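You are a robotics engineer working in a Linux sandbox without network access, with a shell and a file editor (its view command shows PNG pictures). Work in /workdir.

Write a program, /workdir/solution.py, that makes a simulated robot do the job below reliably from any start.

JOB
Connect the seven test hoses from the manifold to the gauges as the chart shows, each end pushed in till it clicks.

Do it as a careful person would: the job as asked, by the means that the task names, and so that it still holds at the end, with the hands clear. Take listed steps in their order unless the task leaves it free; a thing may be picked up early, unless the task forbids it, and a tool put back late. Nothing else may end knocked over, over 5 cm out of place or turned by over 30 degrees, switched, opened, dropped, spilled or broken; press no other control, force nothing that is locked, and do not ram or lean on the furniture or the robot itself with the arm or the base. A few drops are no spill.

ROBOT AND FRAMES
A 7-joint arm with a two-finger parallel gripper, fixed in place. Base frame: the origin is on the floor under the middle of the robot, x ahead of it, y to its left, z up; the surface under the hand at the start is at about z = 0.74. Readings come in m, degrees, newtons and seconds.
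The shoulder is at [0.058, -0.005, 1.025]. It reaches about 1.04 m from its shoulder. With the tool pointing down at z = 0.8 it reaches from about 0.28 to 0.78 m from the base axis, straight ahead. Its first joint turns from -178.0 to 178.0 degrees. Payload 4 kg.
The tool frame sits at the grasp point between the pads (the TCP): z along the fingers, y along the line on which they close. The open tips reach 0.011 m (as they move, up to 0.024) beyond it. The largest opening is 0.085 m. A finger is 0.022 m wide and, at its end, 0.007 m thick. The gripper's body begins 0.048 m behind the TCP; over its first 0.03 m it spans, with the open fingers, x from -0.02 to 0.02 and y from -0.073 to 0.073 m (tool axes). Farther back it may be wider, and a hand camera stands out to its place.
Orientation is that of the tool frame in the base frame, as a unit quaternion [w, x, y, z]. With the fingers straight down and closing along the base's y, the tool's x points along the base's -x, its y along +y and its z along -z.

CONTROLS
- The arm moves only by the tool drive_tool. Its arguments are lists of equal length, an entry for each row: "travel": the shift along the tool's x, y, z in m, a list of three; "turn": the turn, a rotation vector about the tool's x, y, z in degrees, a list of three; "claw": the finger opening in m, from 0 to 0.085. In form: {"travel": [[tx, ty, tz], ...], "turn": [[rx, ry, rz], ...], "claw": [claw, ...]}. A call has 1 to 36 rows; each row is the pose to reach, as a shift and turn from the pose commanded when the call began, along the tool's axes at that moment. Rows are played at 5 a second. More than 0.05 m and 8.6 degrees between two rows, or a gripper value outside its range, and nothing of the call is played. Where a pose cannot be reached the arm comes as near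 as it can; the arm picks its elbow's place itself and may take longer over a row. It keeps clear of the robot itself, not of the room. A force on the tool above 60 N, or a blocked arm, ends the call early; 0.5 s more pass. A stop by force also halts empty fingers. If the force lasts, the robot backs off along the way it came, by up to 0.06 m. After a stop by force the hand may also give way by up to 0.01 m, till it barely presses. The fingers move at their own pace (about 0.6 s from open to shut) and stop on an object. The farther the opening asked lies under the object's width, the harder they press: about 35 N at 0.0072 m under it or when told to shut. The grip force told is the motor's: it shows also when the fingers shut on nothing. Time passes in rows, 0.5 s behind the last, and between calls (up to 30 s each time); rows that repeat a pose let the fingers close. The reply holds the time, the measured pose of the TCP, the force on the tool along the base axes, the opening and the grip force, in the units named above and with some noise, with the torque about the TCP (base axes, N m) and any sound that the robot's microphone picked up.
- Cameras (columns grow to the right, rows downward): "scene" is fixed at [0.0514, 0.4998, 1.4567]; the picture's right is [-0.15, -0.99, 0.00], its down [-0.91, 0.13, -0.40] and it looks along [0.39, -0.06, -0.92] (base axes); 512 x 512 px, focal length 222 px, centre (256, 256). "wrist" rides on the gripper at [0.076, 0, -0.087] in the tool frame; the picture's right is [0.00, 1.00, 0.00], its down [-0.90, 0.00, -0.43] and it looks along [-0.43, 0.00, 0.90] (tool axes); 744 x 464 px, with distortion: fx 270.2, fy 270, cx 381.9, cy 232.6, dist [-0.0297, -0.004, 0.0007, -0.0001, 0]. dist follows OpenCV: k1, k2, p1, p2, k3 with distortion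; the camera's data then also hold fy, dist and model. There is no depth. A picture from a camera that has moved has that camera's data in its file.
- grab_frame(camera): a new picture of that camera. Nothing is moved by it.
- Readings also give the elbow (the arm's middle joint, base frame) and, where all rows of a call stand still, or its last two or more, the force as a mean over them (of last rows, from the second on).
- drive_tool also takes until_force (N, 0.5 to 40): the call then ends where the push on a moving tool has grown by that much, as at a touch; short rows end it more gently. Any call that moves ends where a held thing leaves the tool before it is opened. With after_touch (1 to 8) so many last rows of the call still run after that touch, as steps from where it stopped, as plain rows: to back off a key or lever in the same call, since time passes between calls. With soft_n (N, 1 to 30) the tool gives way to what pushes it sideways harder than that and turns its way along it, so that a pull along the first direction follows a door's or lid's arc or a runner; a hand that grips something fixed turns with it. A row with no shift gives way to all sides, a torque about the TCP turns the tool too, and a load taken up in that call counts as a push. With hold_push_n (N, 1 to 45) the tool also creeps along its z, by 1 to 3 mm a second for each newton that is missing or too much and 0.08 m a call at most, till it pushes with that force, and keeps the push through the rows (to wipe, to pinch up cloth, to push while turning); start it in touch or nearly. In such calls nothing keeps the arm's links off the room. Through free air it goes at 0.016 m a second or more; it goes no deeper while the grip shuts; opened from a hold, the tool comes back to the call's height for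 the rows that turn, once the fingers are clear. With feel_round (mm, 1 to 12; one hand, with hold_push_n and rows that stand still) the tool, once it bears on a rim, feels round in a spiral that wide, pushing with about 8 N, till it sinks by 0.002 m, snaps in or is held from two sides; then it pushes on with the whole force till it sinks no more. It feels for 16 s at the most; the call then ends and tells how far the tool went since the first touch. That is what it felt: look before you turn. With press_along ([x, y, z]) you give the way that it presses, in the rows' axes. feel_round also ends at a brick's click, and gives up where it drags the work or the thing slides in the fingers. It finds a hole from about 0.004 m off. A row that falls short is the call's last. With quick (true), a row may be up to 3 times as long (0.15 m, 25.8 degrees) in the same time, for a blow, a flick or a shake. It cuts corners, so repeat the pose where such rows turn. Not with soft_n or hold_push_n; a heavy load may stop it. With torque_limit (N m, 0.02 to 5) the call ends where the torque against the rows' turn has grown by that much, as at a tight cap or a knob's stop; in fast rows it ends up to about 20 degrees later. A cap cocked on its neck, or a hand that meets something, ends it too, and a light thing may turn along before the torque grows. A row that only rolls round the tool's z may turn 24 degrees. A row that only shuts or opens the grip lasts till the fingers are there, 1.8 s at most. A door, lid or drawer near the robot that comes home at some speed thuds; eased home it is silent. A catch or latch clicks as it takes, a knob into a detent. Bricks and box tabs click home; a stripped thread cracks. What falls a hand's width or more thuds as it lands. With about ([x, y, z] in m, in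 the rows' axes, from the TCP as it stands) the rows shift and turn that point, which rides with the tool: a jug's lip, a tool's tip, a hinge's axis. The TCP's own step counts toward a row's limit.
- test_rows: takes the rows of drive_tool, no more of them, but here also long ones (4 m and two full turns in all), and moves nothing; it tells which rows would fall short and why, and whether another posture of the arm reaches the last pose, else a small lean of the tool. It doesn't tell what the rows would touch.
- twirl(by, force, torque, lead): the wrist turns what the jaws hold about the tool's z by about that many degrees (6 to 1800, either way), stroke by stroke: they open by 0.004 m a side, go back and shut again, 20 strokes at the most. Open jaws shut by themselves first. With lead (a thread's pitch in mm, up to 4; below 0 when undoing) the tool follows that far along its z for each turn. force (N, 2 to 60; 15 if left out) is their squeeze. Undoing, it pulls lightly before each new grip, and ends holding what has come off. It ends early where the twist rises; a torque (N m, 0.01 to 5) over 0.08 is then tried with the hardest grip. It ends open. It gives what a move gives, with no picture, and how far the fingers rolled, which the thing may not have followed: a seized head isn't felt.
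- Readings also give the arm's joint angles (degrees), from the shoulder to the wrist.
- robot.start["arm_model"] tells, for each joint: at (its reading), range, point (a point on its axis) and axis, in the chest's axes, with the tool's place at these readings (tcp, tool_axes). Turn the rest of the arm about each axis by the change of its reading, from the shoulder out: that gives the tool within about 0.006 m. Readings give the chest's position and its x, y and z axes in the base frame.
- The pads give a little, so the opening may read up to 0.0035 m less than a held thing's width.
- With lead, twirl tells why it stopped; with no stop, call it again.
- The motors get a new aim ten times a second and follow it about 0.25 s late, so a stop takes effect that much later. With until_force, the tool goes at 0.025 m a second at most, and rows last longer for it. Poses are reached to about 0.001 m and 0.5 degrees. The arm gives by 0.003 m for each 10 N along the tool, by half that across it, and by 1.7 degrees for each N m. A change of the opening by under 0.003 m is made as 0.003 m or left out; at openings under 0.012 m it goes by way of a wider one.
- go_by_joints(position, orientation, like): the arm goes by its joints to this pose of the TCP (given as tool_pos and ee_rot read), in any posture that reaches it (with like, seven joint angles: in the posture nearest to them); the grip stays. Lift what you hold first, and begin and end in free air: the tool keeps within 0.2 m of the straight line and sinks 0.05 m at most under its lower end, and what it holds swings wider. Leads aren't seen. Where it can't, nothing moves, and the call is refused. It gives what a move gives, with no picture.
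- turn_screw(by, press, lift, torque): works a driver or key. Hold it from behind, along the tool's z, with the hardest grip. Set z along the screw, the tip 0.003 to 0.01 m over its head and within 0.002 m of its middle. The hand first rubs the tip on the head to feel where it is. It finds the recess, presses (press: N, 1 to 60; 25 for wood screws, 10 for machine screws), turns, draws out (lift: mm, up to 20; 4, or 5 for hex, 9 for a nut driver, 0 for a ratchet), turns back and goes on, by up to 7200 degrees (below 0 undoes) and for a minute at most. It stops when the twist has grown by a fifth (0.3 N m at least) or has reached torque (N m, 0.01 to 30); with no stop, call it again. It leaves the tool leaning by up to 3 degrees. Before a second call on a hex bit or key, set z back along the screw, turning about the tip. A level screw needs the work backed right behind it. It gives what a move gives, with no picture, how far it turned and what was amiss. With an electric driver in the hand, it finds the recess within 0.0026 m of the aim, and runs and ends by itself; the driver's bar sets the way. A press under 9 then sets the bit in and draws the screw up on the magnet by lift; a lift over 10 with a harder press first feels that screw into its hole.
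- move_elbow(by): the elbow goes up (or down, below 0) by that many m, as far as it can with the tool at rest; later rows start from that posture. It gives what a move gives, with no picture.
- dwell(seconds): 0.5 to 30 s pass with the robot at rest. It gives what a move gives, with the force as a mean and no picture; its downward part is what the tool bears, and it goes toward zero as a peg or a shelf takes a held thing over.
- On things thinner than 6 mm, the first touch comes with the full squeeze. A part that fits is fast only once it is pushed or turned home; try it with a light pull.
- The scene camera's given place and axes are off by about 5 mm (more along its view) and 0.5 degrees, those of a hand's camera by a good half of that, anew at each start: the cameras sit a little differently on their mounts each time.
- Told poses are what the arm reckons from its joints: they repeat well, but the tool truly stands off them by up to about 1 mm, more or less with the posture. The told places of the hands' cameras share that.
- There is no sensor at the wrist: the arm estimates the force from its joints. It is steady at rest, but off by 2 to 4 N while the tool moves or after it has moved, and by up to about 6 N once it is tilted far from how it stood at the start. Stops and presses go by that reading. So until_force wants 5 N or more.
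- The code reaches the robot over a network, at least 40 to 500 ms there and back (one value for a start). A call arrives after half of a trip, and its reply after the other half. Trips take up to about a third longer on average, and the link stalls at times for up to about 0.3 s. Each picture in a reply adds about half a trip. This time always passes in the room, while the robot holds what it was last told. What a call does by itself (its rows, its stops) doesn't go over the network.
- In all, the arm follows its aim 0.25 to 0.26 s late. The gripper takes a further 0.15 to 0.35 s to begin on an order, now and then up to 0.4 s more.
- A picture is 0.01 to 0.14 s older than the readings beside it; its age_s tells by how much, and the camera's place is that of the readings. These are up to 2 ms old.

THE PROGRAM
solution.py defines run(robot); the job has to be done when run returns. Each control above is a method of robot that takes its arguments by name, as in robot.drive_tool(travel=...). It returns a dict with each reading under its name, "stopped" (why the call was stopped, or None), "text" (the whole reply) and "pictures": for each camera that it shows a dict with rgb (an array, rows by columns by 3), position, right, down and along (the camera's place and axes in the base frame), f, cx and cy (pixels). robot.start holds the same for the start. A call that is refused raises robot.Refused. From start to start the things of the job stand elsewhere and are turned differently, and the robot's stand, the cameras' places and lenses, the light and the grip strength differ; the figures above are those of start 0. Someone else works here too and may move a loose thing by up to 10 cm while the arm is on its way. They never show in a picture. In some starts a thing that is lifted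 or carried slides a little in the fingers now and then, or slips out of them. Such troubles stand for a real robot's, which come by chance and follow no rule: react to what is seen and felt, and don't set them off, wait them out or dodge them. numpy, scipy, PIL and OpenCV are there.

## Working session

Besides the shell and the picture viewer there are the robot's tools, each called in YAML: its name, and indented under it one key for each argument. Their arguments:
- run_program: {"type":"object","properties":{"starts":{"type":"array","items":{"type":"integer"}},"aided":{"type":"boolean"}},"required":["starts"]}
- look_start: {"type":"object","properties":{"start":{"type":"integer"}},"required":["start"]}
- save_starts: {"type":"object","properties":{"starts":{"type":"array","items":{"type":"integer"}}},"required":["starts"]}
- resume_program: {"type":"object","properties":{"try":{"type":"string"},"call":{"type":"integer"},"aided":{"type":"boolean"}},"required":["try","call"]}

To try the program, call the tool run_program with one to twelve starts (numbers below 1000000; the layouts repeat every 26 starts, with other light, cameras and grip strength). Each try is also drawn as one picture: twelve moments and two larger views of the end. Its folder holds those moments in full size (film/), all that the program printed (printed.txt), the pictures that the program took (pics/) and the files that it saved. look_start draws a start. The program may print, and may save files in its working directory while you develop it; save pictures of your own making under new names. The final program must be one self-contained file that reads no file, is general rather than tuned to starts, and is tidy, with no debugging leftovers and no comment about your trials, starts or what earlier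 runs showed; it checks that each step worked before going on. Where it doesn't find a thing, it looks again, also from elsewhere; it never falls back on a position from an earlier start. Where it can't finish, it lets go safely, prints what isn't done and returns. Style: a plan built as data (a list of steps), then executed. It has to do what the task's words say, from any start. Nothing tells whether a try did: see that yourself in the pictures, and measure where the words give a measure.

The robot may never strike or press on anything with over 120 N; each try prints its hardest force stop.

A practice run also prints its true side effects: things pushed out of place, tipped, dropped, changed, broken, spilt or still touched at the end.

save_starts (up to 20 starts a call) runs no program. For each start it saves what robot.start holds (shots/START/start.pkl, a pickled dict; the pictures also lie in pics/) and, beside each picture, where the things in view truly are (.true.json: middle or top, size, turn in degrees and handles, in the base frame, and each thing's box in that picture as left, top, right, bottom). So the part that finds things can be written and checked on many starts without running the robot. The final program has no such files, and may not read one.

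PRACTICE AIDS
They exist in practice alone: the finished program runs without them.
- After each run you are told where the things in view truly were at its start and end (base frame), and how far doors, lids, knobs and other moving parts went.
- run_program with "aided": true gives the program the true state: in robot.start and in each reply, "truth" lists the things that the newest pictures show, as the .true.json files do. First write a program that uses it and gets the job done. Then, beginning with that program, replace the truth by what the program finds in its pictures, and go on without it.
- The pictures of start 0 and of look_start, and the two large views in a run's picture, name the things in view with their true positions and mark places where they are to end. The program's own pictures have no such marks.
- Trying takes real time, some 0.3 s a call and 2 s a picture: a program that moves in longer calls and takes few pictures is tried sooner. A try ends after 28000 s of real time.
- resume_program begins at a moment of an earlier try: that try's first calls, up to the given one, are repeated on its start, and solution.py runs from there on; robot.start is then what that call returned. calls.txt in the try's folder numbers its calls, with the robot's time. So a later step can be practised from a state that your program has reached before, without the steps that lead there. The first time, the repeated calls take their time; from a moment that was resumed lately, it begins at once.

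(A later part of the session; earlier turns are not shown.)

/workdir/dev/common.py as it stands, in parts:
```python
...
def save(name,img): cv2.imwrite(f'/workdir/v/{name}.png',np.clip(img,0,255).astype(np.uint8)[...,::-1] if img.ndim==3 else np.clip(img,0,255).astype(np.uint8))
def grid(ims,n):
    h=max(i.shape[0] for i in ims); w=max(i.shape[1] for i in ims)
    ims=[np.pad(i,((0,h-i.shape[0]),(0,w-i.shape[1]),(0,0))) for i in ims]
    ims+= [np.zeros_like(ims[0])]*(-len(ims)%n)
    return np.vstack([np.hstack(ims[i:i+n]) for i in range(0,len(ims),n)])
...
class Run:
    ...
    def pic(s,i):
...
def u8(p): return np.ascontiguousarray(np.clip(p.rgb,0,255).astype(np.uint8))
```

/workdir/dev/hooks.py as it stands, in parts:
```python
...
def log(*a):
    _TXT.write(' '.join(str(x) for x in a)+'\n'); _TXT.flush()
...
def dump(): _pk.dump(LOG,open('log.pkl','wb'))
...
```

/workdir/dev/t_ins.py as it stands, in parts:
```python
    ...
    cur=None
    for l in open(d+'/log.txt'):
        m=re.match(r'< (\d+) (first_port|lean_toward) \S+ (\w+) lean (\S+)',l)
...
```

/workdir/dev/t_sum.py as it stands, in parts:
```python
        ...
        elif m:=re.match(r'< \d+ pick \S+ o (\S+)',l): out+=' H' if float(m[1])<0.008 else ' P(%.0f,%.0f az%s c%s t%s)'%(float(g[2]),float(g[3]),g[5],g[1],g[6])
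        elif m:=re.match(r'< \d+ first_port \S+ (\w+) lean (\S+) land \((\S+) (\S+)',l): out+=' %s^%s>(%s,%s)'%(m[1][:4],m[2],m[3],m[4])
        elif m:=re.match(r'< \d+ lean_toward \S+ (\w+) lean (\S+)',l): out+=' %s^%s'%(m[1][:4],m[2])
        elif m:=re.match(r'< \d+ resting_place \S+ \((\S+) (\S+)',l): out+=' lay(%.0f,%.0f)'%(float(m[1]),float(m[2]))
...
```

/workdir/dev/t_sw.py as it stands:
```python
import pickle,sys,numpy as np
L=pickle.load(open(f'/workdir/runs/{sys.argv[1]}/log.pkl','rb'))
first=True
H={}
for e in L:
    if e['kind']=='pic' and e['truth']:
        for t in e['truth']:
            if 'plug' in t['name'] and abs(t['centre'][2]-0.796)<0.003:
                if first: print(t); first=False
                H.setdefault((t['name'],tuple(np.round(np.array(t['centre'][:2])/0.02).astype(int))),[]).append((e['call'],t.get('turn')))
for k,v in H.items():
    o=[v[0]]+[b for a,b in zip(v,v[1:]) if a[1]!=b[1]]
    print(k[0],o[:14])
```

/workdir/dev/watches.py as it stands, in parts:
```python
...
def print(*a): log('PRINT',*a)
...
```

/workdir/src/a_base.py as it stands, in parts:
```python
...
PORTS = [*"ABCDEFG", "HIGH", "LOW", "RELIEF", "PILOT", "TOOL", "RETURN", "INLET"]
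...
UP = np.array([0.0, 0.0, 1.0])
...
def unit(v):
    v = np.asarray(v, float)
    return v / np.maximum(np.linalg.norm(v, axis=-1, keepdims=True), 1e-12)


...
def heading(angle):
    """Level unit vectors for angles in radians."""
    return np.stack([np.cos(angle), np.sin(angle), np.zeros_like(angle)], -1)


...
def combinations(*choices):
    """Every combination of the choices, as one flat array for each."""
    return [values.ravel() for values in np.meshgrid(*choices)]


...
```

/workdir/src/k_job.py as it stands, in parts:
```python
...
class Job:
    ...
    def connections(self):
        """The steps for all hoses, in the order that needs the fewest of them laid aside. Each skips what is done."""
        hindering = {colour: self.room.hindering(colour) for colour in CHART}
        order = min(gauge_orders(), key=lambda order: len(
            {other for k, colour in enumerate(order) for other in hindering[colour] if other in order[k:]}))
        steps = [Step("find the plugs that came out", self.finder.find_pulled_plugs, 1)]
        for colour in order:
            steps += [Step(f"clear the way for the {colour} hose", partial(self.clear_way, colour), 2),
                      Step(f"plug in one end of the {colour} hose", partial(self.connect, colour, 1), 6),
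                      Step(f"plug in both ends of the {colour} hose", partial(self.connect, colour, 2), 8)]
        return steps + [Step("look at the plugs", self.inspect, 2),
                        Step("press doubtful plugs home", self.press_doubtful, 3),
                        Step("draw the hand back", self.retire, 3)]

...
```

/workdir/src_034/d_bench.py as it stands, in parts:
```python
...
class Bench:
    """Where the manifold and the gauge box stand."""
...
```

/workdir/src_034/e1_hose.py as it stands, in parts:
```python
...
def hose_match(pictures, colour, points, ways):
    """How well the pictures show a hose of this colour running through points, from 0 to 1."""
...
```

View /workdir/v/m.png

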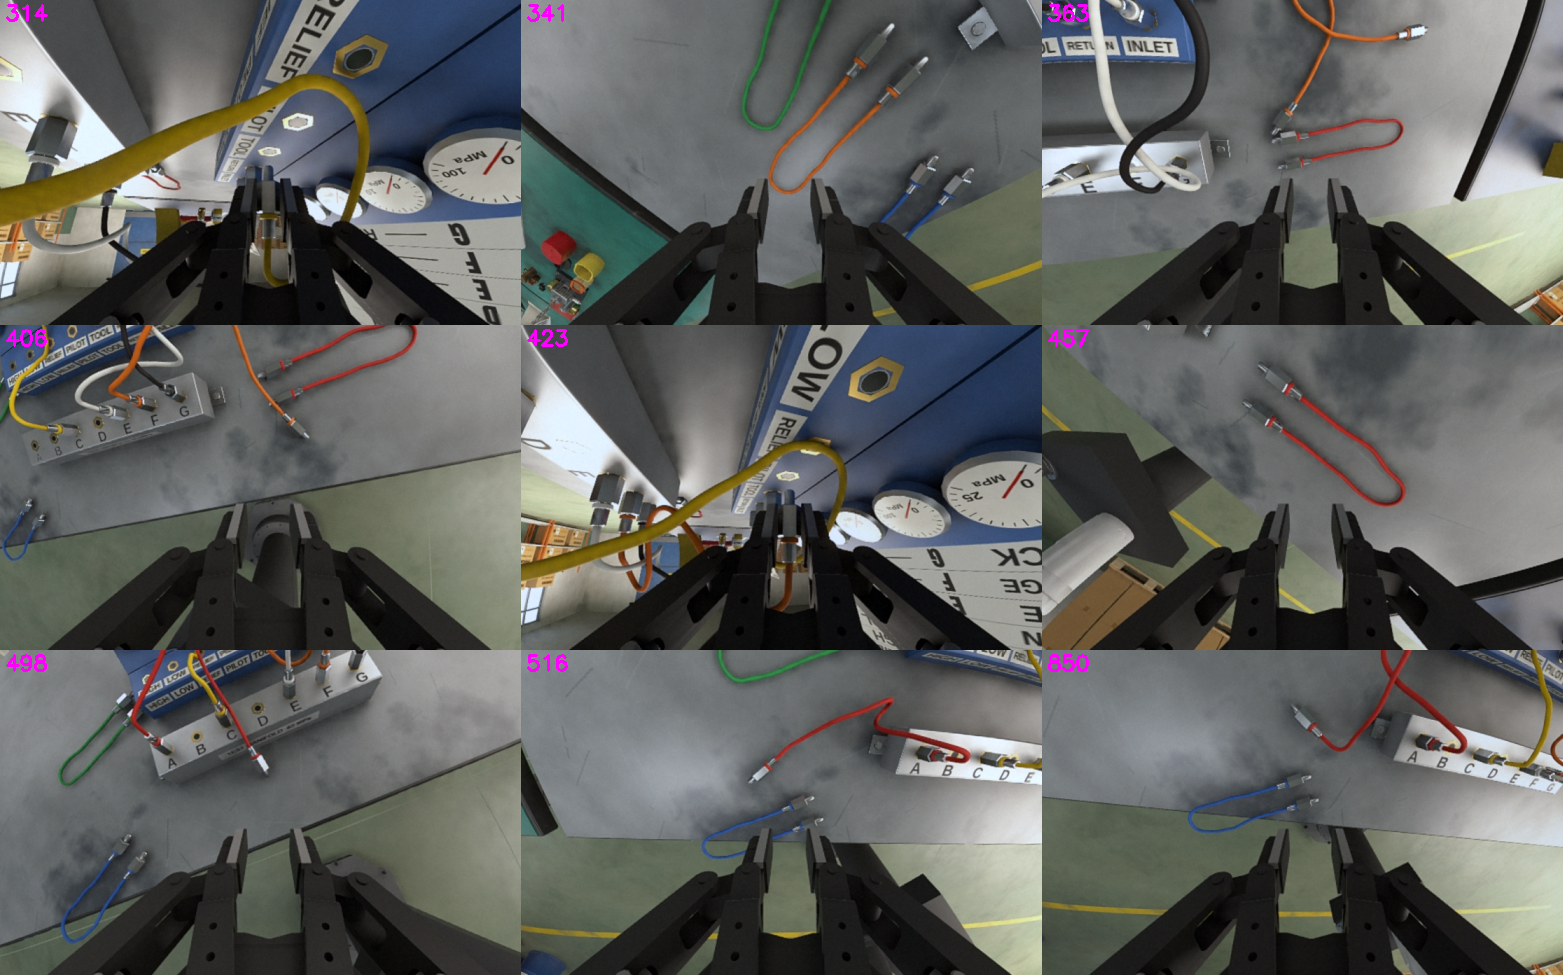

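```bash
cd /workdir; export OMP_NUM_THREADS=1; sed -i "s/t.get('turn')/t.get('yaw')/" dev/t_sw.py; python3 dev/t_sw.py 036_start45;  python3 dev/t_sw.py 036_start34; python3 dev/t_sw.py 036_start41; sed -n 1,17p src/e1_hose.py; cat src/c_picture.py
```

```text
{'name': 'white hose plug', 'centre': [0.357, 0.449, 0.795], 'size': [0.015, 0.017, 0.05], 'yaw': 109.0, 'tilt': 1, 'foot_top_z': [0.77, 0.82]}
white hose plug [(81, 109.0)]
white hose plug [(129, -12.0), (406, -11.0)]
yellow hose plug [(297, 107.0), (1402, 106.0)]
yellow hose plug [(341, -140.0), (1402, -139.0)]
red hose plug [(498, -4.0), (628, -5.0), (723, -6.0), (850, -7.0), (998, -8.0), (1090, -9.0), (1189, -10.0), (1312, -9.0), (1402, -10.0), (1494, -11.0), (1594, -12.0), (1629, -11.0), (1665, -12.0), (1780, -13.0)]
red hose plug [(1224, -10.0), (1241, -9.0), (1647, -11.0), (1819, -13.0), (1849, -12.0)]
{'name': 'black hose plug', 'centre': [0.52, -0.075, 0.795], 'size': [0.015, 0.017, 0.05], 'yaw': -81.0, 'tilt': 0, 'foot_top_z': [0.77, 0.82]}
black hose plug [(101, -81.0)]
black hose plug [(169, -149.0)]
yellow hose plug [(191, 61.0)]
yellow hose plug [(264, 152.0)]
orange hose plug [(316, 131.0)]
orange hose plug [(374, -150.0)]
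red hose plug [(415, -92.0), (442, -98.0), (472, -99.0)]
red hose plug [(517, 99.0)]
white hose plug [(555, -37.0)]
white hose plug [(640, 31.0), (682, 32.0)]
green hose plug [(682, 160.0)]
green hose plug [(725, 163.0)]
blue hose plug [(768, 173.0)]
blue hose plug [(820, -161.0)]
green hose plug [(820, 163.0)]
{'name': 'white hose plug', 'centre': [0.62, -0.035, 0.795], 'size': [0.015, 0.017, 0.05], 'yaw': -39.0, 'tilt': 0, 'foot_top_z': [0.77, 0.82]}
white hose plug [(95, -39.0), (506, -38.0)]
white hose plug [(156, 123.0)]
black hose plug [(278, 35.0)]
black hose plug [(305, -19.0), (458, -20.0)]
yellow hose plug [(373, 40.0)]
yellow hose plug [(418, -169.0)]
orange hose plug [(525, 134.0), (560, 137.0)]
red hose plug [(643, 82.0)]
orange hose plug [(661, -111.0)]
red hose plug [(686, 174.0)]
green hose plug [(750, -100.0)]
green hose plug [(811, 66.0), (981, 65.0)]
blue hose plug [(876, -158.0), (981, -159.0)]
# ---------------------------------------------------------------- hoses and plugs

LOOSE_CUES = {"hex outline": 0.2, "hex ridges": 0.1, "hex end": 0.1, "hex blots": -0.2, "nose": 0.1, "tip": 0.05,
              "ferrule": 0.1, "hose edges": 0.1, "collar edge": 0.05, "hose": 0.25, "collar": 0.1, "collar ends": 0.15,
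              "tinted ferrule": -0.12, "tinted hex": -0.08}
HELD_CUES = {"hex ridges": 0.25, "hex end": 0.15, "hex back": 0.1, "hex blots": -0.25, "nose": 0.25, "tip": 0.1,
             "ferrule": 0.1, "ferrule end": 0.08, "hose edges": 0.05, "collar sides": 0.07}
SEATED_CUES = {"hex end": 0.3, "collar": 0.2, "collar ends": 0.15, "ferrule end": 0.1, "collar sides": 0.1,
               "hex outline": 0.1, "tinted ferrule": -0.08, "hex blots": -0.07, "tinted hex": -0.04}


def across(way, upward=UP):
    """Two unit vectors square to a direction: one sideways, one upward."""
    first = unit(np.cross(upward + [1e-4, 2e-4, 0], way))
    return first, np.cross(way, first)


# ---------------------------------------------------------------- pictures

def sample(image, uv):
    """Bilinear values of an image at pixel positions of any shape."""
    flat = np.asarray(uv, np.float32).reshape(-1, 2)
    padded = np.zeros((-(-max(len(flat), 1) // 1024) * 1024, 2), np.float32)
    padded[:len(flat)] = flat
    values = cv2.remap(image, padded.reshape(-1, 1024, 2), None, cv2.INTER_LINEAR, borderValue=0)
    return values.reshape(-1, *image.shape[2:])[:len(flat)].reshape(uv.shape[:-1] + image.shape[2:])


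class Picture:
    """A picture with its camera's lens and place."""

    def __init__(self, data):
        self.rgb = np.array(data["rgb"], np.float32)
        self.focal = np.array([data["f"], data.get("fy", data["f"])])
        self.centre = np.array([data["cx"], data["cy"]])
        self.dist = np.array(data.get("dist", np.zeros(5)), float)
        axes = np.stack([data["right"], data["down"], data["along"]], 1)
        self.told = Pose(np.array(data["position"], float), Rotation.from_matrix(axes).as_matrix())
        self.position, self.axes = self.told
        self.clear = np.ones(self.rgb.shape[:2], np.float32)
        self.tool = None
        self.maps = {}

    def remount(self, error):
        """Allow for a shift and turn of the camera on its mount."""
        self.position = self.told.p + self.told.R @ error[:3]
        self.axes = self.told.R @ Rotation.from_rotvec(error[3:]).as_matrix()

    def hide_fingers(self, opening):
        """Mark the part of the picture that the gripper covers."""
        outline = np.array([(-2, 22), (9, 22), (17, 7), (17, -14), (33, -18), (64, -70), (-50, -70), (-50, -47),
                            (-7, -47), (-7, -18), (-2, -16)]) / 1000
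        for side in (-1, 1):
            points = np.c_[np.full(len(outline), 0.011), side * (outline[:, 0] + opening / 2), outline[:, 1]]
            uv = self.project(self.tool.p + points @ self.tool.R.T)
            cv2.fillPoly(self.clear, [uv.round().astype(np.int32)], 0)

    def project(self, points):
        local = ((points - self.position) @ self.axes).astype(np.float32)
        depth = np.maximum(local[..., 2], 1e-3)
        x, y = local[..., 0] / depth, local[..., 1] / depth
        k1, k2, p1, p2, k3 = self.dist.tolist()
        r2 = np.minimum(x * x + y * y, 4.0)
        scale = 1 + r2 * (k1 + r2 * (k2 + r2 * k3)) + 2 * (p1 * y + p2 * x)
        (fx, fy), (cx, cy) = self.focal.tolist(), self.centre.tolist()
        return np.stack([(x * scale + p2 * r2) * fx + cx, (y * scale + p1 * r2) * fy + cy], -1)

    def shows(self, uv):
        """Whether pixels lie in the picture and beside the fingers."""
        return sample(self.clear, uv) > 0.99

    def rays(self, uv):
        lens = np.array([[self.focal[0], 0, self.centre[0]], [0, self.focal[1], self.centre[1]], [0, 0, 1]])
        flat = cv2.undistortPointsIter(np.asarray(uv, float).reshape(-1, 1, 2), lens, self.dist, None, None,
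                                       (cv2.TERM_CRITERIA_COUNT, 12, 0))[:, 0]
        return unit(np.c_[flat, np.ones(len(flat))] @ self.axes.T)

    def tones(self):
        """Log colours, in which an edge looks the same in light and shade."""
        if "tones" not in self.maps:
            self.maps["tones"] = np.log(cv2.GaussianBlur(self.rgb, (0, 0), 0.6) + 25)
        return self.maps["tones"]

    def tint(self, colour):
        """How strongly each pixel has a hose's colour, from 0 to about 1."""
        if colour not in self.maps:
            rgb = cv2.GaussianBlur(self.rgb, (0, 0), 0.7)
            warm, green = rgb[..., 0] - rgb[..., 1], rgb[..., 1] - rgb[..., 2]
            saturation = np.hypot(warm, green) / (rgb.max(2) + 15)
            if colour in HUES:
                off = abs((np.degrees(np.arctan2(green, warm)) - HUES[colour] + 180) % 360 - 180)
                width = 13 if colour in ("red", "orange") else 24
                tint = np.clip((saturation - 0.06) / 0.33, 0, 1.2) * np.clip((width - off) / 6 + 0.5, 0, 1)
            else:
                level, pure = (rgb.min(2), 225) if colour == "white" else (255 - rgb.max(2), 215)
                ground = cv2.medianBlur(np.clip(level, 0, 255).astype(np.uint8), 31).astype(np.float32)
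                ground = np.minimum(ground, cv2.morphologyEx(level, cv2.MORPH_OPEN, np.ones((9, 9))))
                full = np.clip(pure - ground, 25, 80)
                tint = np.clip((level - ground - 3) / full, 0, 1.2) * np.clip((0.28 - saturation) / 0.1, 0, 1)
            self.maps[colour] = tint.astype(np.float32)
        return self.maps[colour]
```

```bash
cd /workdir; export OMP_NUM_THREADS=1 OPENBLAS_NUM_THREADS=1; cat dev/common.py; cat > dev/t_cov.py <<'E'
exec(open('/workdir/dev/common.py').read())
import glob,pickle
def cover(picture,colour,top):
    bearing,off,bend=combinations(np.radians(np.arange(0,360,10)),np.arange(0,0.0125,0.0012),[-25,0,22,45])
    s=np.linspace(-0.02,0.02,11)[:,None,None]
    out=heading(bearing); along=np.cross(UP,out)
    points=top+0.003*UP+(off[:,None]-bend[:,None]*s**2/2)*out+s*along
    ways=unit(along-bend[:,None]*s*out)
    m=np.sort(hose_match([picture],colour,points,ways),0)
    score=m[1:7].mean(0); k=score.argmax()
    return score[k],off[k],bearing[k],bend[k]
res=[]
for d in sorted(glob.glob('/workdir/runs/03[46]_start*')):
    R=Run(d.split('/')[-1])
    L=R.L if hasattr(R,'L') else R.log
    st=None
    for i,e in enumerate(L):
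        if e['kind']=='state': st=e['state']
        if e['kind']=='port_shift':
            port=e['args'][1]; p=R.pic(e['args'][0][1]); b=Bench(*st['bench'][1:])
            best=max((cover(p,c,b.ports[port]+e['result'])+(c,) for c in set(st['seated'].values())|{st['colour']}))
            nxt=[x['result'] for x in L[i:i+900] if x['kind'] in('seat',)][:1]
            res.append((best,d[-11:].strip('/'),e['call'],PORTS[port],st['colour'],nxt))
pickle.dump(res,open('/tmp/cov.pkl','wb'))
res.sort(key=lambda r:-r[0][0])
for r in res[:60]: print('%.2f d%.1f k%d %s'%(r[0][0],r[0][1]*1000,r[0][3],r[0][4]),*r[1:])
print(len(res)); print([(round(r[0][0],2),r[1],r[2]) for r in res[60:] if r[5]==[False]])
E
time python3 dev/t_cov.py
```

```text
import glob, json, pickle, sys, time, os
for _f in sorted(glob.glob('/workdir/src/*.py')):
    exec(compile(open(_f).read(), _f, 'exec'))
def load(png):
    d=json.load(open(png[:-4]+'.json')); d['rgb']=cv2.imread(png)[...,::-1].copy()
    return Picture(d)
def pics(run,cam='wrist'): return [load(f) for f in sorted(glob.glob(f'/workdir/runs/{run}/pics/*_{cam}.png'))]
def save(name,img): cv2.imwrite(f'/workdir/v/{name}.png',np.clip(img,0,255).astype(np.uint8)[...,::-1] if img.ndim==3 else np.clip(img,0,255).astype(np.uint8))
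def grid(ims,n):
    h=max(i.shape[0] for i in ims); w=max(i.shape[1] for i in ims)
    ims=[np.pad(i,((0,h-i.shape[0]),(0,w-i.shape[1]),(0,0))) for i in ims]
    ims+= [np.zeros_like(ims[0])]*(-len(ims)%n)
    return np.vstack([np.hstack(ims[i:i+n]) for i in range(0,len(ims),n)])
S14=(0,2,6,12,14,15,17,18,20,23,24,25)
def cal14(s):
    o,yaw,m=pickle.load(open('/workdir/cal14.pkl','rb'))[s]
    P=pics(f'014_start{s}')[1:]
    for p in P: p.remount(m)
    return Bench(o[0],o[1],yaw),m,P
def truth(s):
    T=[]
    for c in ('scene','wrist'):
        for t in json.load(open(f'/workdir/shots/{s%26}/pics/000_{c}.true.json'))['things']:
            if not any(t['name']==u['name'] and t['centre']==u['centre'] for u in T): T.append(t)
    return T
EYE=Pose(np.array([0.076,0,-0.087]),np.array([[0,-0.9026,-0.4305],[1,0,0],[0,-0.4305,0.9026]]))
def tool_of(p,eye=EYE):
    R=p.told.R@eye.R.T
    return Pose(p.told.p-R@eye.p,R)
def prep14(s):
    b,m,P=cal14(s)
    g=lattice(b.world([0,0.05,0.003]),b.ex,b.ey,0.42,0.1,0.004)
    im=sample(P[0].rgb,P[0].project(g)); grey=np.median(im[abs(b.local(g)[...,0])>0.2],0)
    for k,p in enumerate(P):
        p.rgb*=grey.mean()/grey
        p.tool=tool_of(p); p.hide_fingers(0.085 if k<8 else (0.03,0.017,0,0)[k-8])
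    return b,m,P
def draw_plug(img,p,pl,col=(255,0,255),z=1):
    side=unit(np.cross(pl.way,pl.centre-p.position))
    prof=[(-25,4.4),(-13,4.4),(-13,6),(-9,6),(-8.2,8.4),(12.2,8.4),(13,3.5),(25,3.5)]
    pts=np.array([pl.centre+(s*pl.way+r*side)/1000 for s,r in prof+[(s,-r) for s,r in prof[::-1]]])
    cv2.polylines(img,[((p.project(pts)+0.5)*z*16-8).astype(np.int32)],True,col,1,cv2.LINE_AA,4)
np.set_printoptions(suppress=True,linewidth=170,precision=4)
def tri(obs):
    A=np.zeros((3,3));b=np.zeros(3)
    for c,uv in obs:
        d=c.rays(np.array(uv,float))[0]; M=np.eye(3)-np.outer(d,d); A+=M; b+=M@c.position
    return np.linalg.solve(A,b)
COL=dict(red=(255,0,0),orange=(255,140,0),yellow=(255,255,0),green=(0,255,0),blue=(0,120,255),white=(255,0,255),black=(0,255,255))
class Run:
    def __init__(s,name):
        s.dir=sorted(glob.glob(f'/workdir/runs/{name}*'))[-1] if not os.path.isdir(f'/workdir/runs/{name}') else f'/workdir/runs/{name}'
        s.log=pickle.load(open(s.dir+'/log.pkl','rb')); s.meta={e['index']:e for e in s.log if e['kind']=='pic'}
        s.files=sorted(glob.glob(s.dir+'/pics/*.png'),key=lambda f:int(os.path.basename(f).split('_')[0])); s.cache={}
        s.files=[f for f in s.files if not os.path.basename(f).startswith('000')]
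        s.file=dict(zip(sorted(s.meta),s.files[-len(s.meta):] if len(s.files)>=len(s.meta) else s.files))
    def pic(s,i):
        if isinstance(i,(tuple,list)): i=i[1]
        if i not in s.cache:
            e=s.meta[i]; p=load(s.file[i]); p.index=i
            if e['camera']=='wrist':
                p.tool=Pose(*e['tool']); p.rgb*=e['balance']; p.remount(e['mount']); p.hide_fingers(e['opening'])
            if len(s.cache)>25: s.cache.clear()
            s.cache[i]=p
        return s.cache[i]
    def of(s,kind): return [e for e in s.log if e['kind']==kind]
def un_hose(h): return Hose(h[0],h[1],[Plug(*p) for p in h[2]])
def un_bench(b): return Bench(*b[1:])
def draw_hose(img,p,h,c,z=1):
    cv2.polylines(img,[((p.project(h.points)+0.5)*z*16-8).astype(np.int32)],False,COL[c],1,cv2.LINE_AA,4)
    for pl in h.plugs: draw_plug(img,p,pl,COL[c],z)
def u8(p): return np.ascontiguousarray(np.clip(p.rgb,0,255).astype(np.uint8))
0.52 d8.4 k-25 orange 034_start17 1261 G black [None]
0.52 d9.6 k0 yellow 034_start19 313 TOOL yellow [None]
0.52 d10.8 k45 yellow 034_start4 383 RELIEF red [None]
0.52 d3.6 k-25 red 034_start6 789 LOW green [None]
0.52 d1.2 k0 yellow 036_start34 226 TOOL yellow [True]
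0.52 d10.8 k0 red 036_start35 704 RELIEF red [True]
0.52 d12.0 k0 red 036_start35 820 LOW green [True]
0.52 d4.8 k45 yellow 036_start45 534 RELIEF red [False]
0.52 d4.8 k22 yellow 036_start45 628 RELIEF red [False]
0.52 d4.8 k22 yellow 036_start45 723 RELIEF red [False]
0.52 d4.8 k45 yellow 036_start45 751 RELIEF red [False]
0.52 d6.0 k22 yellow 036_start45 884 RELIEF red [False]
0.52 d6.0 k22 yellow 036_start45 998 RELIEF red [False]
0.52 d6.0 k22 yellow 036_start45 1090 RELIEF red [False]
0.52 d4.8 k0 red 036_start45 1402 RELIEF red [False]
0.52 d6.0 k0 red 036_start45 1494 RELIEF red [False]
0.52 d12.0 k0 red 036_start45 1780 RELIEF red []
0.52 d0.0 k0 yellow 036_start49 661 TOOL yellow [True]
0.52 d9.6 k0 black 036_start28 898 F orange [False]
0.52 d9.6 k-25 black 036_start28 974 F orange [False]
0.52 d7.2 k45 black 034_start13 218 INLET white [None]
0.52 d1.2 k0 orange 034_start24 590 F orange [None]
0.51 d9.6 k-25 black 036_start28 1047 F orange [False]
0.51 d10.8 k0 yellow 036_start45 1312 RELIEF red [False]
0.51 d3.6 k-25 black 036_start28 922 F orange [False]
0.51 d8.4 k-25 yellow 034_start19 589 PILOT orange [None]
0.51 d8.4 k0 red 036_start41 784 LOW green [True]
0.50 d12.0 k-25 black 036_start28 1022 F orange [False]
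0.50 d8.4 k-25 yellow 034_start19 477 PILOT orange [None]
0.49 d7.2 k0 red 034_start6 623 RELIEF red [None]
0.49 d4.8 k45 red 036_start41 893 HIGH blue [True]
0.49 d12.0 k-25 black 036_start28 806 F orange [False]
0.46 d7.2 k-25 red 034_start6 647 RELIEF red [None]
0.45 d1.2 k0 red 036_start45 1665 RELIEF red [False]
0.44 d8.4 k-25 yellow 034_start19 850 PILOT orange [None]
0.41 d12.0 k-25 red 036_start45 1756 RELIEF red []
0.41 d12.0 k0 white 036_start41 65 E white [True]
0.39 d10.8 k-25 yellow 036_start43 578 PILOT orange [True]
0.36 d3.6 k-25 red 036_start38 1498 HIGH blue [True]
0.34 d10.8 k0 black 034_start10 529 F orange [None]
0.31 d7.2 k-25 white 036_start46 138 G black [True]
0.31 d6.0 k0 yellow 036_start43 338 TOOL yellow [True]
0.31 d8.4 k0 white 034_start19 341 TOOL yellow [None]
0.30 d10.8 k-25 white 036_start41 472 F orange [True]
0.30 d3.6 k-25 white 034_start10 405 C yellow [None]
0.29 d0.0 k0 red 036_start38 1307 RELIEF red [True]
0.27 d2.4 k0 white 034_start10 474 C yellow [None]
0.25 d12.0 k0 yellow 036_start28 388 TOOL yellow [True]
0.24 d6.0 k-25 orange 034_start17 1286 G black [None]
0.24 d8.4 k45 white 036_start28 697 F orange [False]
0.24 d8.4 k45 white 036_start28 721 F orange [False]
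0.23 d6.0 k-25 white 036_start46 314 F orange [True]
0.23 d8.4 k22 blue 034_start17 1467 RETURN black [None]
0.22 d12.0 k-25 black 036_start34 656 D green [True]
0.22 d3.6 k0 black 034_start25 569 F orange [None]
0.21 d3.6 k45 white 036_start37 979 B blue [True]
0.21 d12.0 k45 black 034_start25 459 TOOL yellow [None]
0.20 d3.6 k22 white 036_start44 716 E white [True]
0.20 d12.0 k0 black 034_start4 808 B blue [None]
0.20 d6.0 k-25 black 036_start41 560 PILOT orange [True]
376
[(np.float64(0.09), '036_start49', 506), (np.float64(0.08), '036_start49', 462), (np.float64(0.08), '036_start49', 428), (np.float64(0.08), '036_start28', 284)]
real	0m59.399s
user	0m58.241s
sys	0m0.610s
```

```bash
cd /workdir; export OMP_NUM_THREADS=1; cat > dev/v_c.py <<'E'
exec(open('/workdir/dev/common.py').read())
ims=[]
for a in sys.argv[1:]:
    r,n,c=a.split(':'); R=Run(f'0{r}_start{n}'); p=R.pic(int(c)); im=u8(p)[110:330,260:500][::-1,::-1].copy(); im=cv2.resize(im,None,fx=1.5,fy=1.5,interpolation=cv2.INTER_CUBIC); cv2.putText(im,a,(3,15),0,0.5,(255,0,255),2); ims.append(im)
save('m',grid(ims,5))
E
python3 dev/v_c.py 34:17:1261 34:19:313 34:4:383 34:6:789 36:34:226 36:35:704 36:35:820 36:49:661 36:28:898 34:13:218 34:24:590 34:19:477 36:41:784 34:6:623 36:41:893 36:38:1498 36:28:284 36:43:578 36:41:65 36:28:697
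```

```text
(no output)
```

View /workdir/v/m.png

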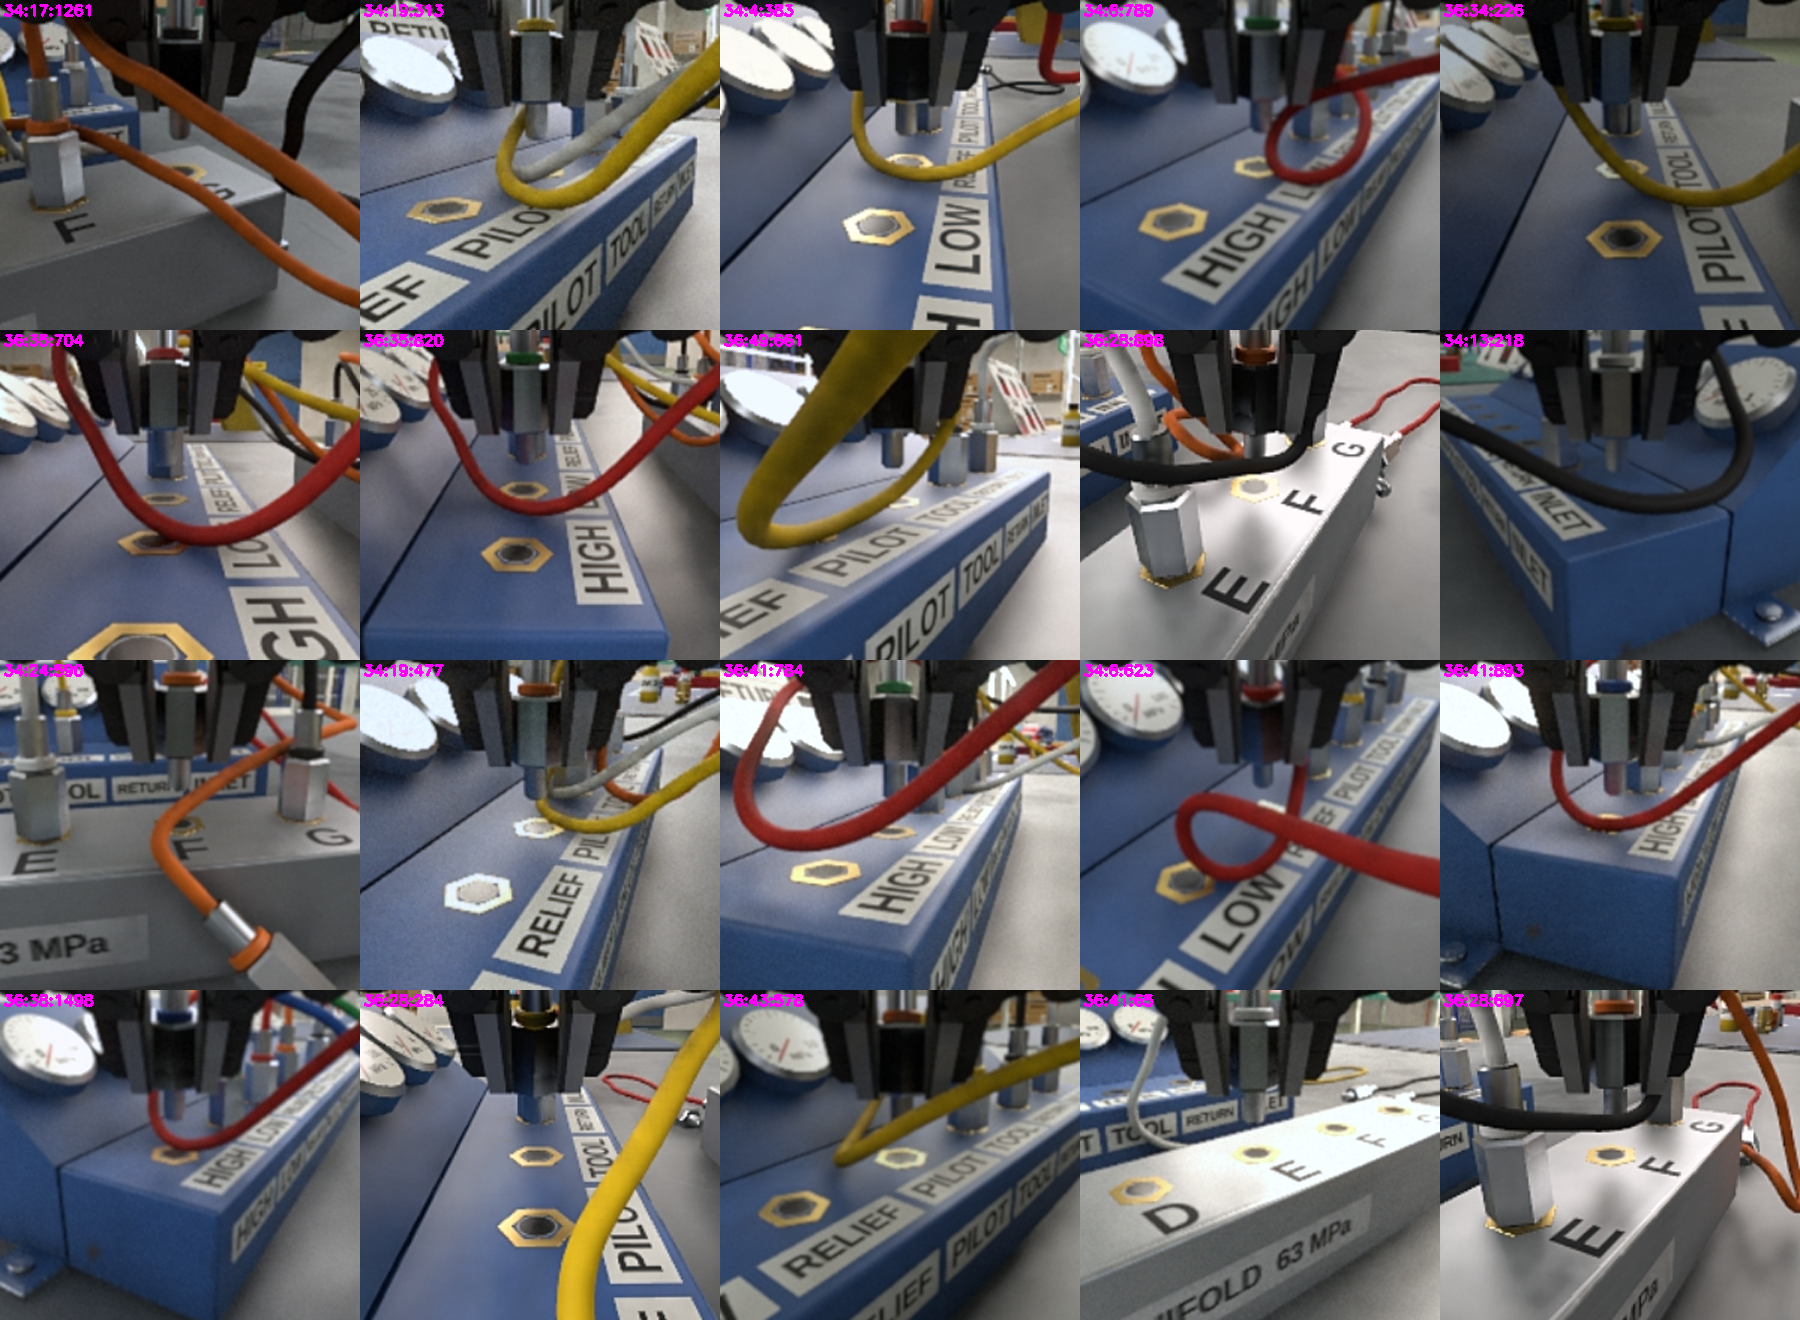

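```bash
cd /workdir; export OMP_NUM_THREADS=1; cat > dev/v_flop.py <<'E'
exec(open('/workdir/dev/common.py').read())
import re
ims=[];n=0
for d in sorted(glob.glob('/workdir/runs/03[46]_start*')):
    R=Run(d.split('/')[-1]); first={}; col=None; done={}
    for l in open(d+'/log.txt'):
        m=re.match(r'===== \d+ t=\d+ .* the (\w+) hose',l)
        if m: col=m[1]
        m=re.match(r'< \d+ plug_grasp \S+ cost \S+ \((\S+) (\S+) \S+\) az(\S+) el(\S+) \S+ tilt (\S+) roll (\S+)',l)
        if m: pk=m.groups()
        m=re.match(r'< \d+ pick \S+ o \S+ curl (\S+)',l)
        if m: curl=m[1]
        m=re.match(r'< \d+ first_port \S+ (\w+) lean (\S+) land \((\S+) (\S+)',l)
        if m: first[col]=(m[1],m[2],curl,m[3],m[4]); second=None
        m=re.match(r'< \d+ lean_toward \S+ (\w+) lean (\S+)',l)
        if m: second=(m[1],m[2],curl,pk)
        m=re.match(r'< (\d+) port_shift',l)
        if m and second and col in sys.argv[1].split(','):
            done[col]=(int(m[1]),first[col],second)
        if 'look at the plugs' in l: col=None
    for c,(call,f,s) in done.items():
        n+=1; print(n,d[-11:].strip('/'),c,'%s lean %s curl %s land (%s,%s)'%f,'|',s[0],'lean',s[1],'curl',s[2],'pick (%s,%s) az%s el%s roll %s'%(s[3][0],s[3][1],s[3][2],s[3][3],s[3][5]))
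        im=cv2.resize(u8(R.pic(call))[20:464,130:630][::-1,::-1],None,fx=0.5,fy=0.5,interpolation=cv2.INTER_AREA); cv2.putText(im,str(n),(3,18),0,0.7,(255,0,255),2); ims.append(im)
save('m',grid(ims,7))
E
python3 dev/v_flop.py yellow,red
```

```text
1 034_start1 yellow C lean -110 curl 1.0 land (-221,123) | TOOL lean 170 curl 1.0 pick (-244.5,75.1) az166 el-13 roll 0
2 034_start1 red A lean -90 curl 1.0 land (-343,56) | RELIEF lean -170 curl 1.0 pick (-359.3,44.8) az99 el8 roll 0
3 034_start10 yellow TOOL lean -130 curl -1.0 land (257,167) | C lean 170 curl 1.0 pick (285.4,35.7) az-150 el0 roll 0
4 034_start10 red A lean -90 curl 1.0 land (-337,74) | RELIEF lean 180 curl 0.1 pick (-306.1,84.8) az172 el0 roll 0
5 034_start13 yellow C lean -120 curl 1.0 land (-240,91) | TOOL lean 170 curl 1.0 pick (-228.1,87.6) az163 el-14 roll 0
6 034_start13 red A lean -110 curl 1.0 land (-311,123) | RELIEF lean -180 curl -0.2 pick (-323.1,92.5) az173 el0 roll 0
7 034_start16 yellow C lean -110 curl 1.0 land (-259,19) | TOOL lean -150 curl -1.0 pick (-216.5,-9.2) az-145 el0 roll 0
8 034_start16 red A lean 180 curl -1.0 land (67,-74) | RELIEF lean -170 curl 0.2 pick (66.3,-78.3) az-49 el-30 roll 0
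9 034_start17 yellow C lean -140 curl 0.2 land (149,-92) | TOOL lean -150 curl -1.0 pick (124.4,-72.1) az-11 el0 roll -8
10 034_start17 red A lean -130 curl 1.0 land (59,-92) | RELIEF lean -130 curl -1.0 pick (88.0,-97.0) az-11 el-11 roll 0
11 034_start19 yellow C lean -30 curl 1.0 land (-253,-56) | TOOL lean -150 curl -0.7 pick (-237.3,-52.6) az-136 el0 roll 0
12 034_start19 red A lean -90 curl 1.0 land (-349,-19) | RELIEF lean -150 curl -0.6 pick (-311.3,-2.8) az-152 el0 roll 0
13 034_start24 yellow C lean -70 curl 1.0 land (-260,-0) | TOOL lean -160 curl -0.8 pick (-233.7,-31.9) az-142 el-6 roll 0
14 034_start24 red A lean -140 curl 0.4 land (60,-91) | RELIEF lean -150 curl -1.0 pick (79.9,-94.5) az-5 el0 roll 0
15 034_start25 yellow C lean -130 curl 0.9 land (-240,90) | TOOL lean 170 curl -1.0 pick (-201.5,-14.2) az-112 el-38 roll 0
16 034_start25 red A lean -110 curl 1.0 land (-343,55) | RELIEF lean 170 curl 0.2 pick (-313.9,45.8) az-176 el0 roll 0
17 034_start3 yellow C lean -120 curl 1.0 land (-253,56) | TOOL lean -150 curl 0.9 pick (-249.4,45.0) az140 el-17 roll -8
18 034_start3 red A lean -100 curl 1.0 land (-330,91) | RELIEF lean 180 curl -0.2 pick (-306.9,91.0) az172 el0 roll 0
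19 034_start4 yellow C lean -130 curl -1.0 land (157,-73) | TOOL lean -30 curl 1.0 pick (105.6,-91.3) az-71 el-22 roll 8
20 034_start4 red A lean 180 curl -1.0 land (67,-73) | RELIEF lean -170 curl 0.1 pick (33.0,-77.7) az-54 el-26 roll 0
21 034_start6 yellow C lean -120 curl 1.0 land (150,-91) | TOOL lean -160 curl -0.1 pick (127.8,-63.1) az-46 el-29 roll 0
22 034_start6 red A lean -140 curl 1.0 land (51,-107) | RELIEF lean -150 curl -0.7 pick (-75.8,-40.7) az-15 el-37 roll -60
23 034_start7 yellow C lean -120 curl 0.5 land (-231,108) | TOOL lean 170 curl -1.0 pick (-202.4,97.2) az-173 el-37 roll 0
24 034_start7 red A lean -110 curl 1.0 land (-330,91) | RELIEF lean 180 curl -0.2 pick (-302.3,94.5) az172 el0 roll 0
25 036_start28 yellow C lean -140 curl -1.0 land (150,-90) | TOOL lean -180 curl -1.0 pick (88.7,-89.6) az-42 el-22 roll 0
26 036_start31 yellow C lean -20 curl 0.1 land (-259,-19) | TOOL lean -180 curl -0.4 pick (-239.1,-20.8) az-148 el0 roll 0
27 036_start31 red A lean -110 curl 0.4 land (-311,123) | RELIEF lean -180 curl 0.5 pick (-283.4,132.2) az153 el0 roll 0
28 036_start34 yellow C lean -30 curl 1.0 land (-260,-1) | TOOL lean 180 curl 0.5 pick (-237.3,-22.1) az158 el0 roll 0
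29 036_start34 red A lean 180 curl -0.8 land (60,-90) | RELIEF lean -170 curl -1.0 pick (-370.5,9.9) az-149 el0 roll 0
30 036_start35 yellow TOOL lean -130 curl -1.0 land (257,167) | C lean 170 curl 0.1 pick (235.7,151.5) az-24 el-31 roll 0
31 036_start35 red A lean -20 curl 1.0 land (-343,-56) | RELIEF lean -180 curl 0.2 pick (-289.1,-101.8) az-175 el0 roll 0
32 036_start37 yellow C lean 170 curl 0.2 land (150,-90) | TOOL lean -170 curl -1.0 pick (112.2,-96.2) az10 el0 roll 0
33 036_start37 red A lean -30 curl 1.0 land (-330,90) | RELIEF lean -160 curl 0.7 pick (-283.7,-11.3) az155 el-13 roll 0
34 036_start38 red A lean -30 curl 0.9 land (-337,-74) | RELIEF lean -160 curl 0.0 pick (-295.4,-97.3) az-174 el0 roll 0
35 036_start41 yellow C lean -50 curl 0.8 land (-260,-0) | TOOL lean -170 curl -0.2 pick (-237.8,16.2) az-164 el0 roll 0
36 036_start41 red A lean -20 curl 1.0 land (-343,-56) | RELIEF lean -160 curl 0.3 pick (-286.4,-92.9) az-179 el0 roll 0
37 036_start43 yellow C lean -150 curl -1.0 land (150,-90) | TOOL lean -150 curl 0.6 pick (125.4,-85.0) az-66 el-25 roll -16
38 036_start43 red A lean -130 curl -1.0 land (60,-90) | RELIEF lean -130 curl -1.0 pick (37.8,-48.6) az33 el-24 roll -30
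39 036_start44 red A lean -140 curl -0.9 land (67,-74) | RELIEF lean -30 curl 1.0 pick (39.2,-104.3) az-65 el-21 roll 0
40 036_start44 yellow C lean -120 curl 0.6 land (150,-91) | TOOL lean -30 curl 0.7 pick (112.7,-57.4) az-72 el-43 roll 0
41 036_start45 yellow C lean -30 curl 1.0 land (-253,-55) | TOOL lean -160 curl 0.6 pick (-213.3,-77.2) az174 el0 roll 0
42 036_start45 red A lean -140 curl 0.9 land (51,-108) | RELIEF lean -150 curl -0.9 pick (-305.2,-38.7) az-130 el-8 roll 8
43 036_start46 yellow C lean 170 curl 1.0 land (142,-107) | TOOL lean -150 curl 0.1 pick (136.3,-98.1) az-50 el-16 roll 0
44 036_start46 red A lean -120 curl 1.0 land (-312,122) | RELIEF lean 170 curl -0.5 pick (-287.8,119.1) az165 el0 roll 0
45 036_start49 yellow C lean -40 curl -1.0 land (-259,18) | TOOL lean -150 curl -1.0 pick (-239.9,14.6) az-152 el0 roll 0
46 036_start49 red A lean -40 curl 1.0 land (-337,73) | RELIEF lean 180 curl 0.4 pick (-264.9,53.0) az121 el0 roll 0
```

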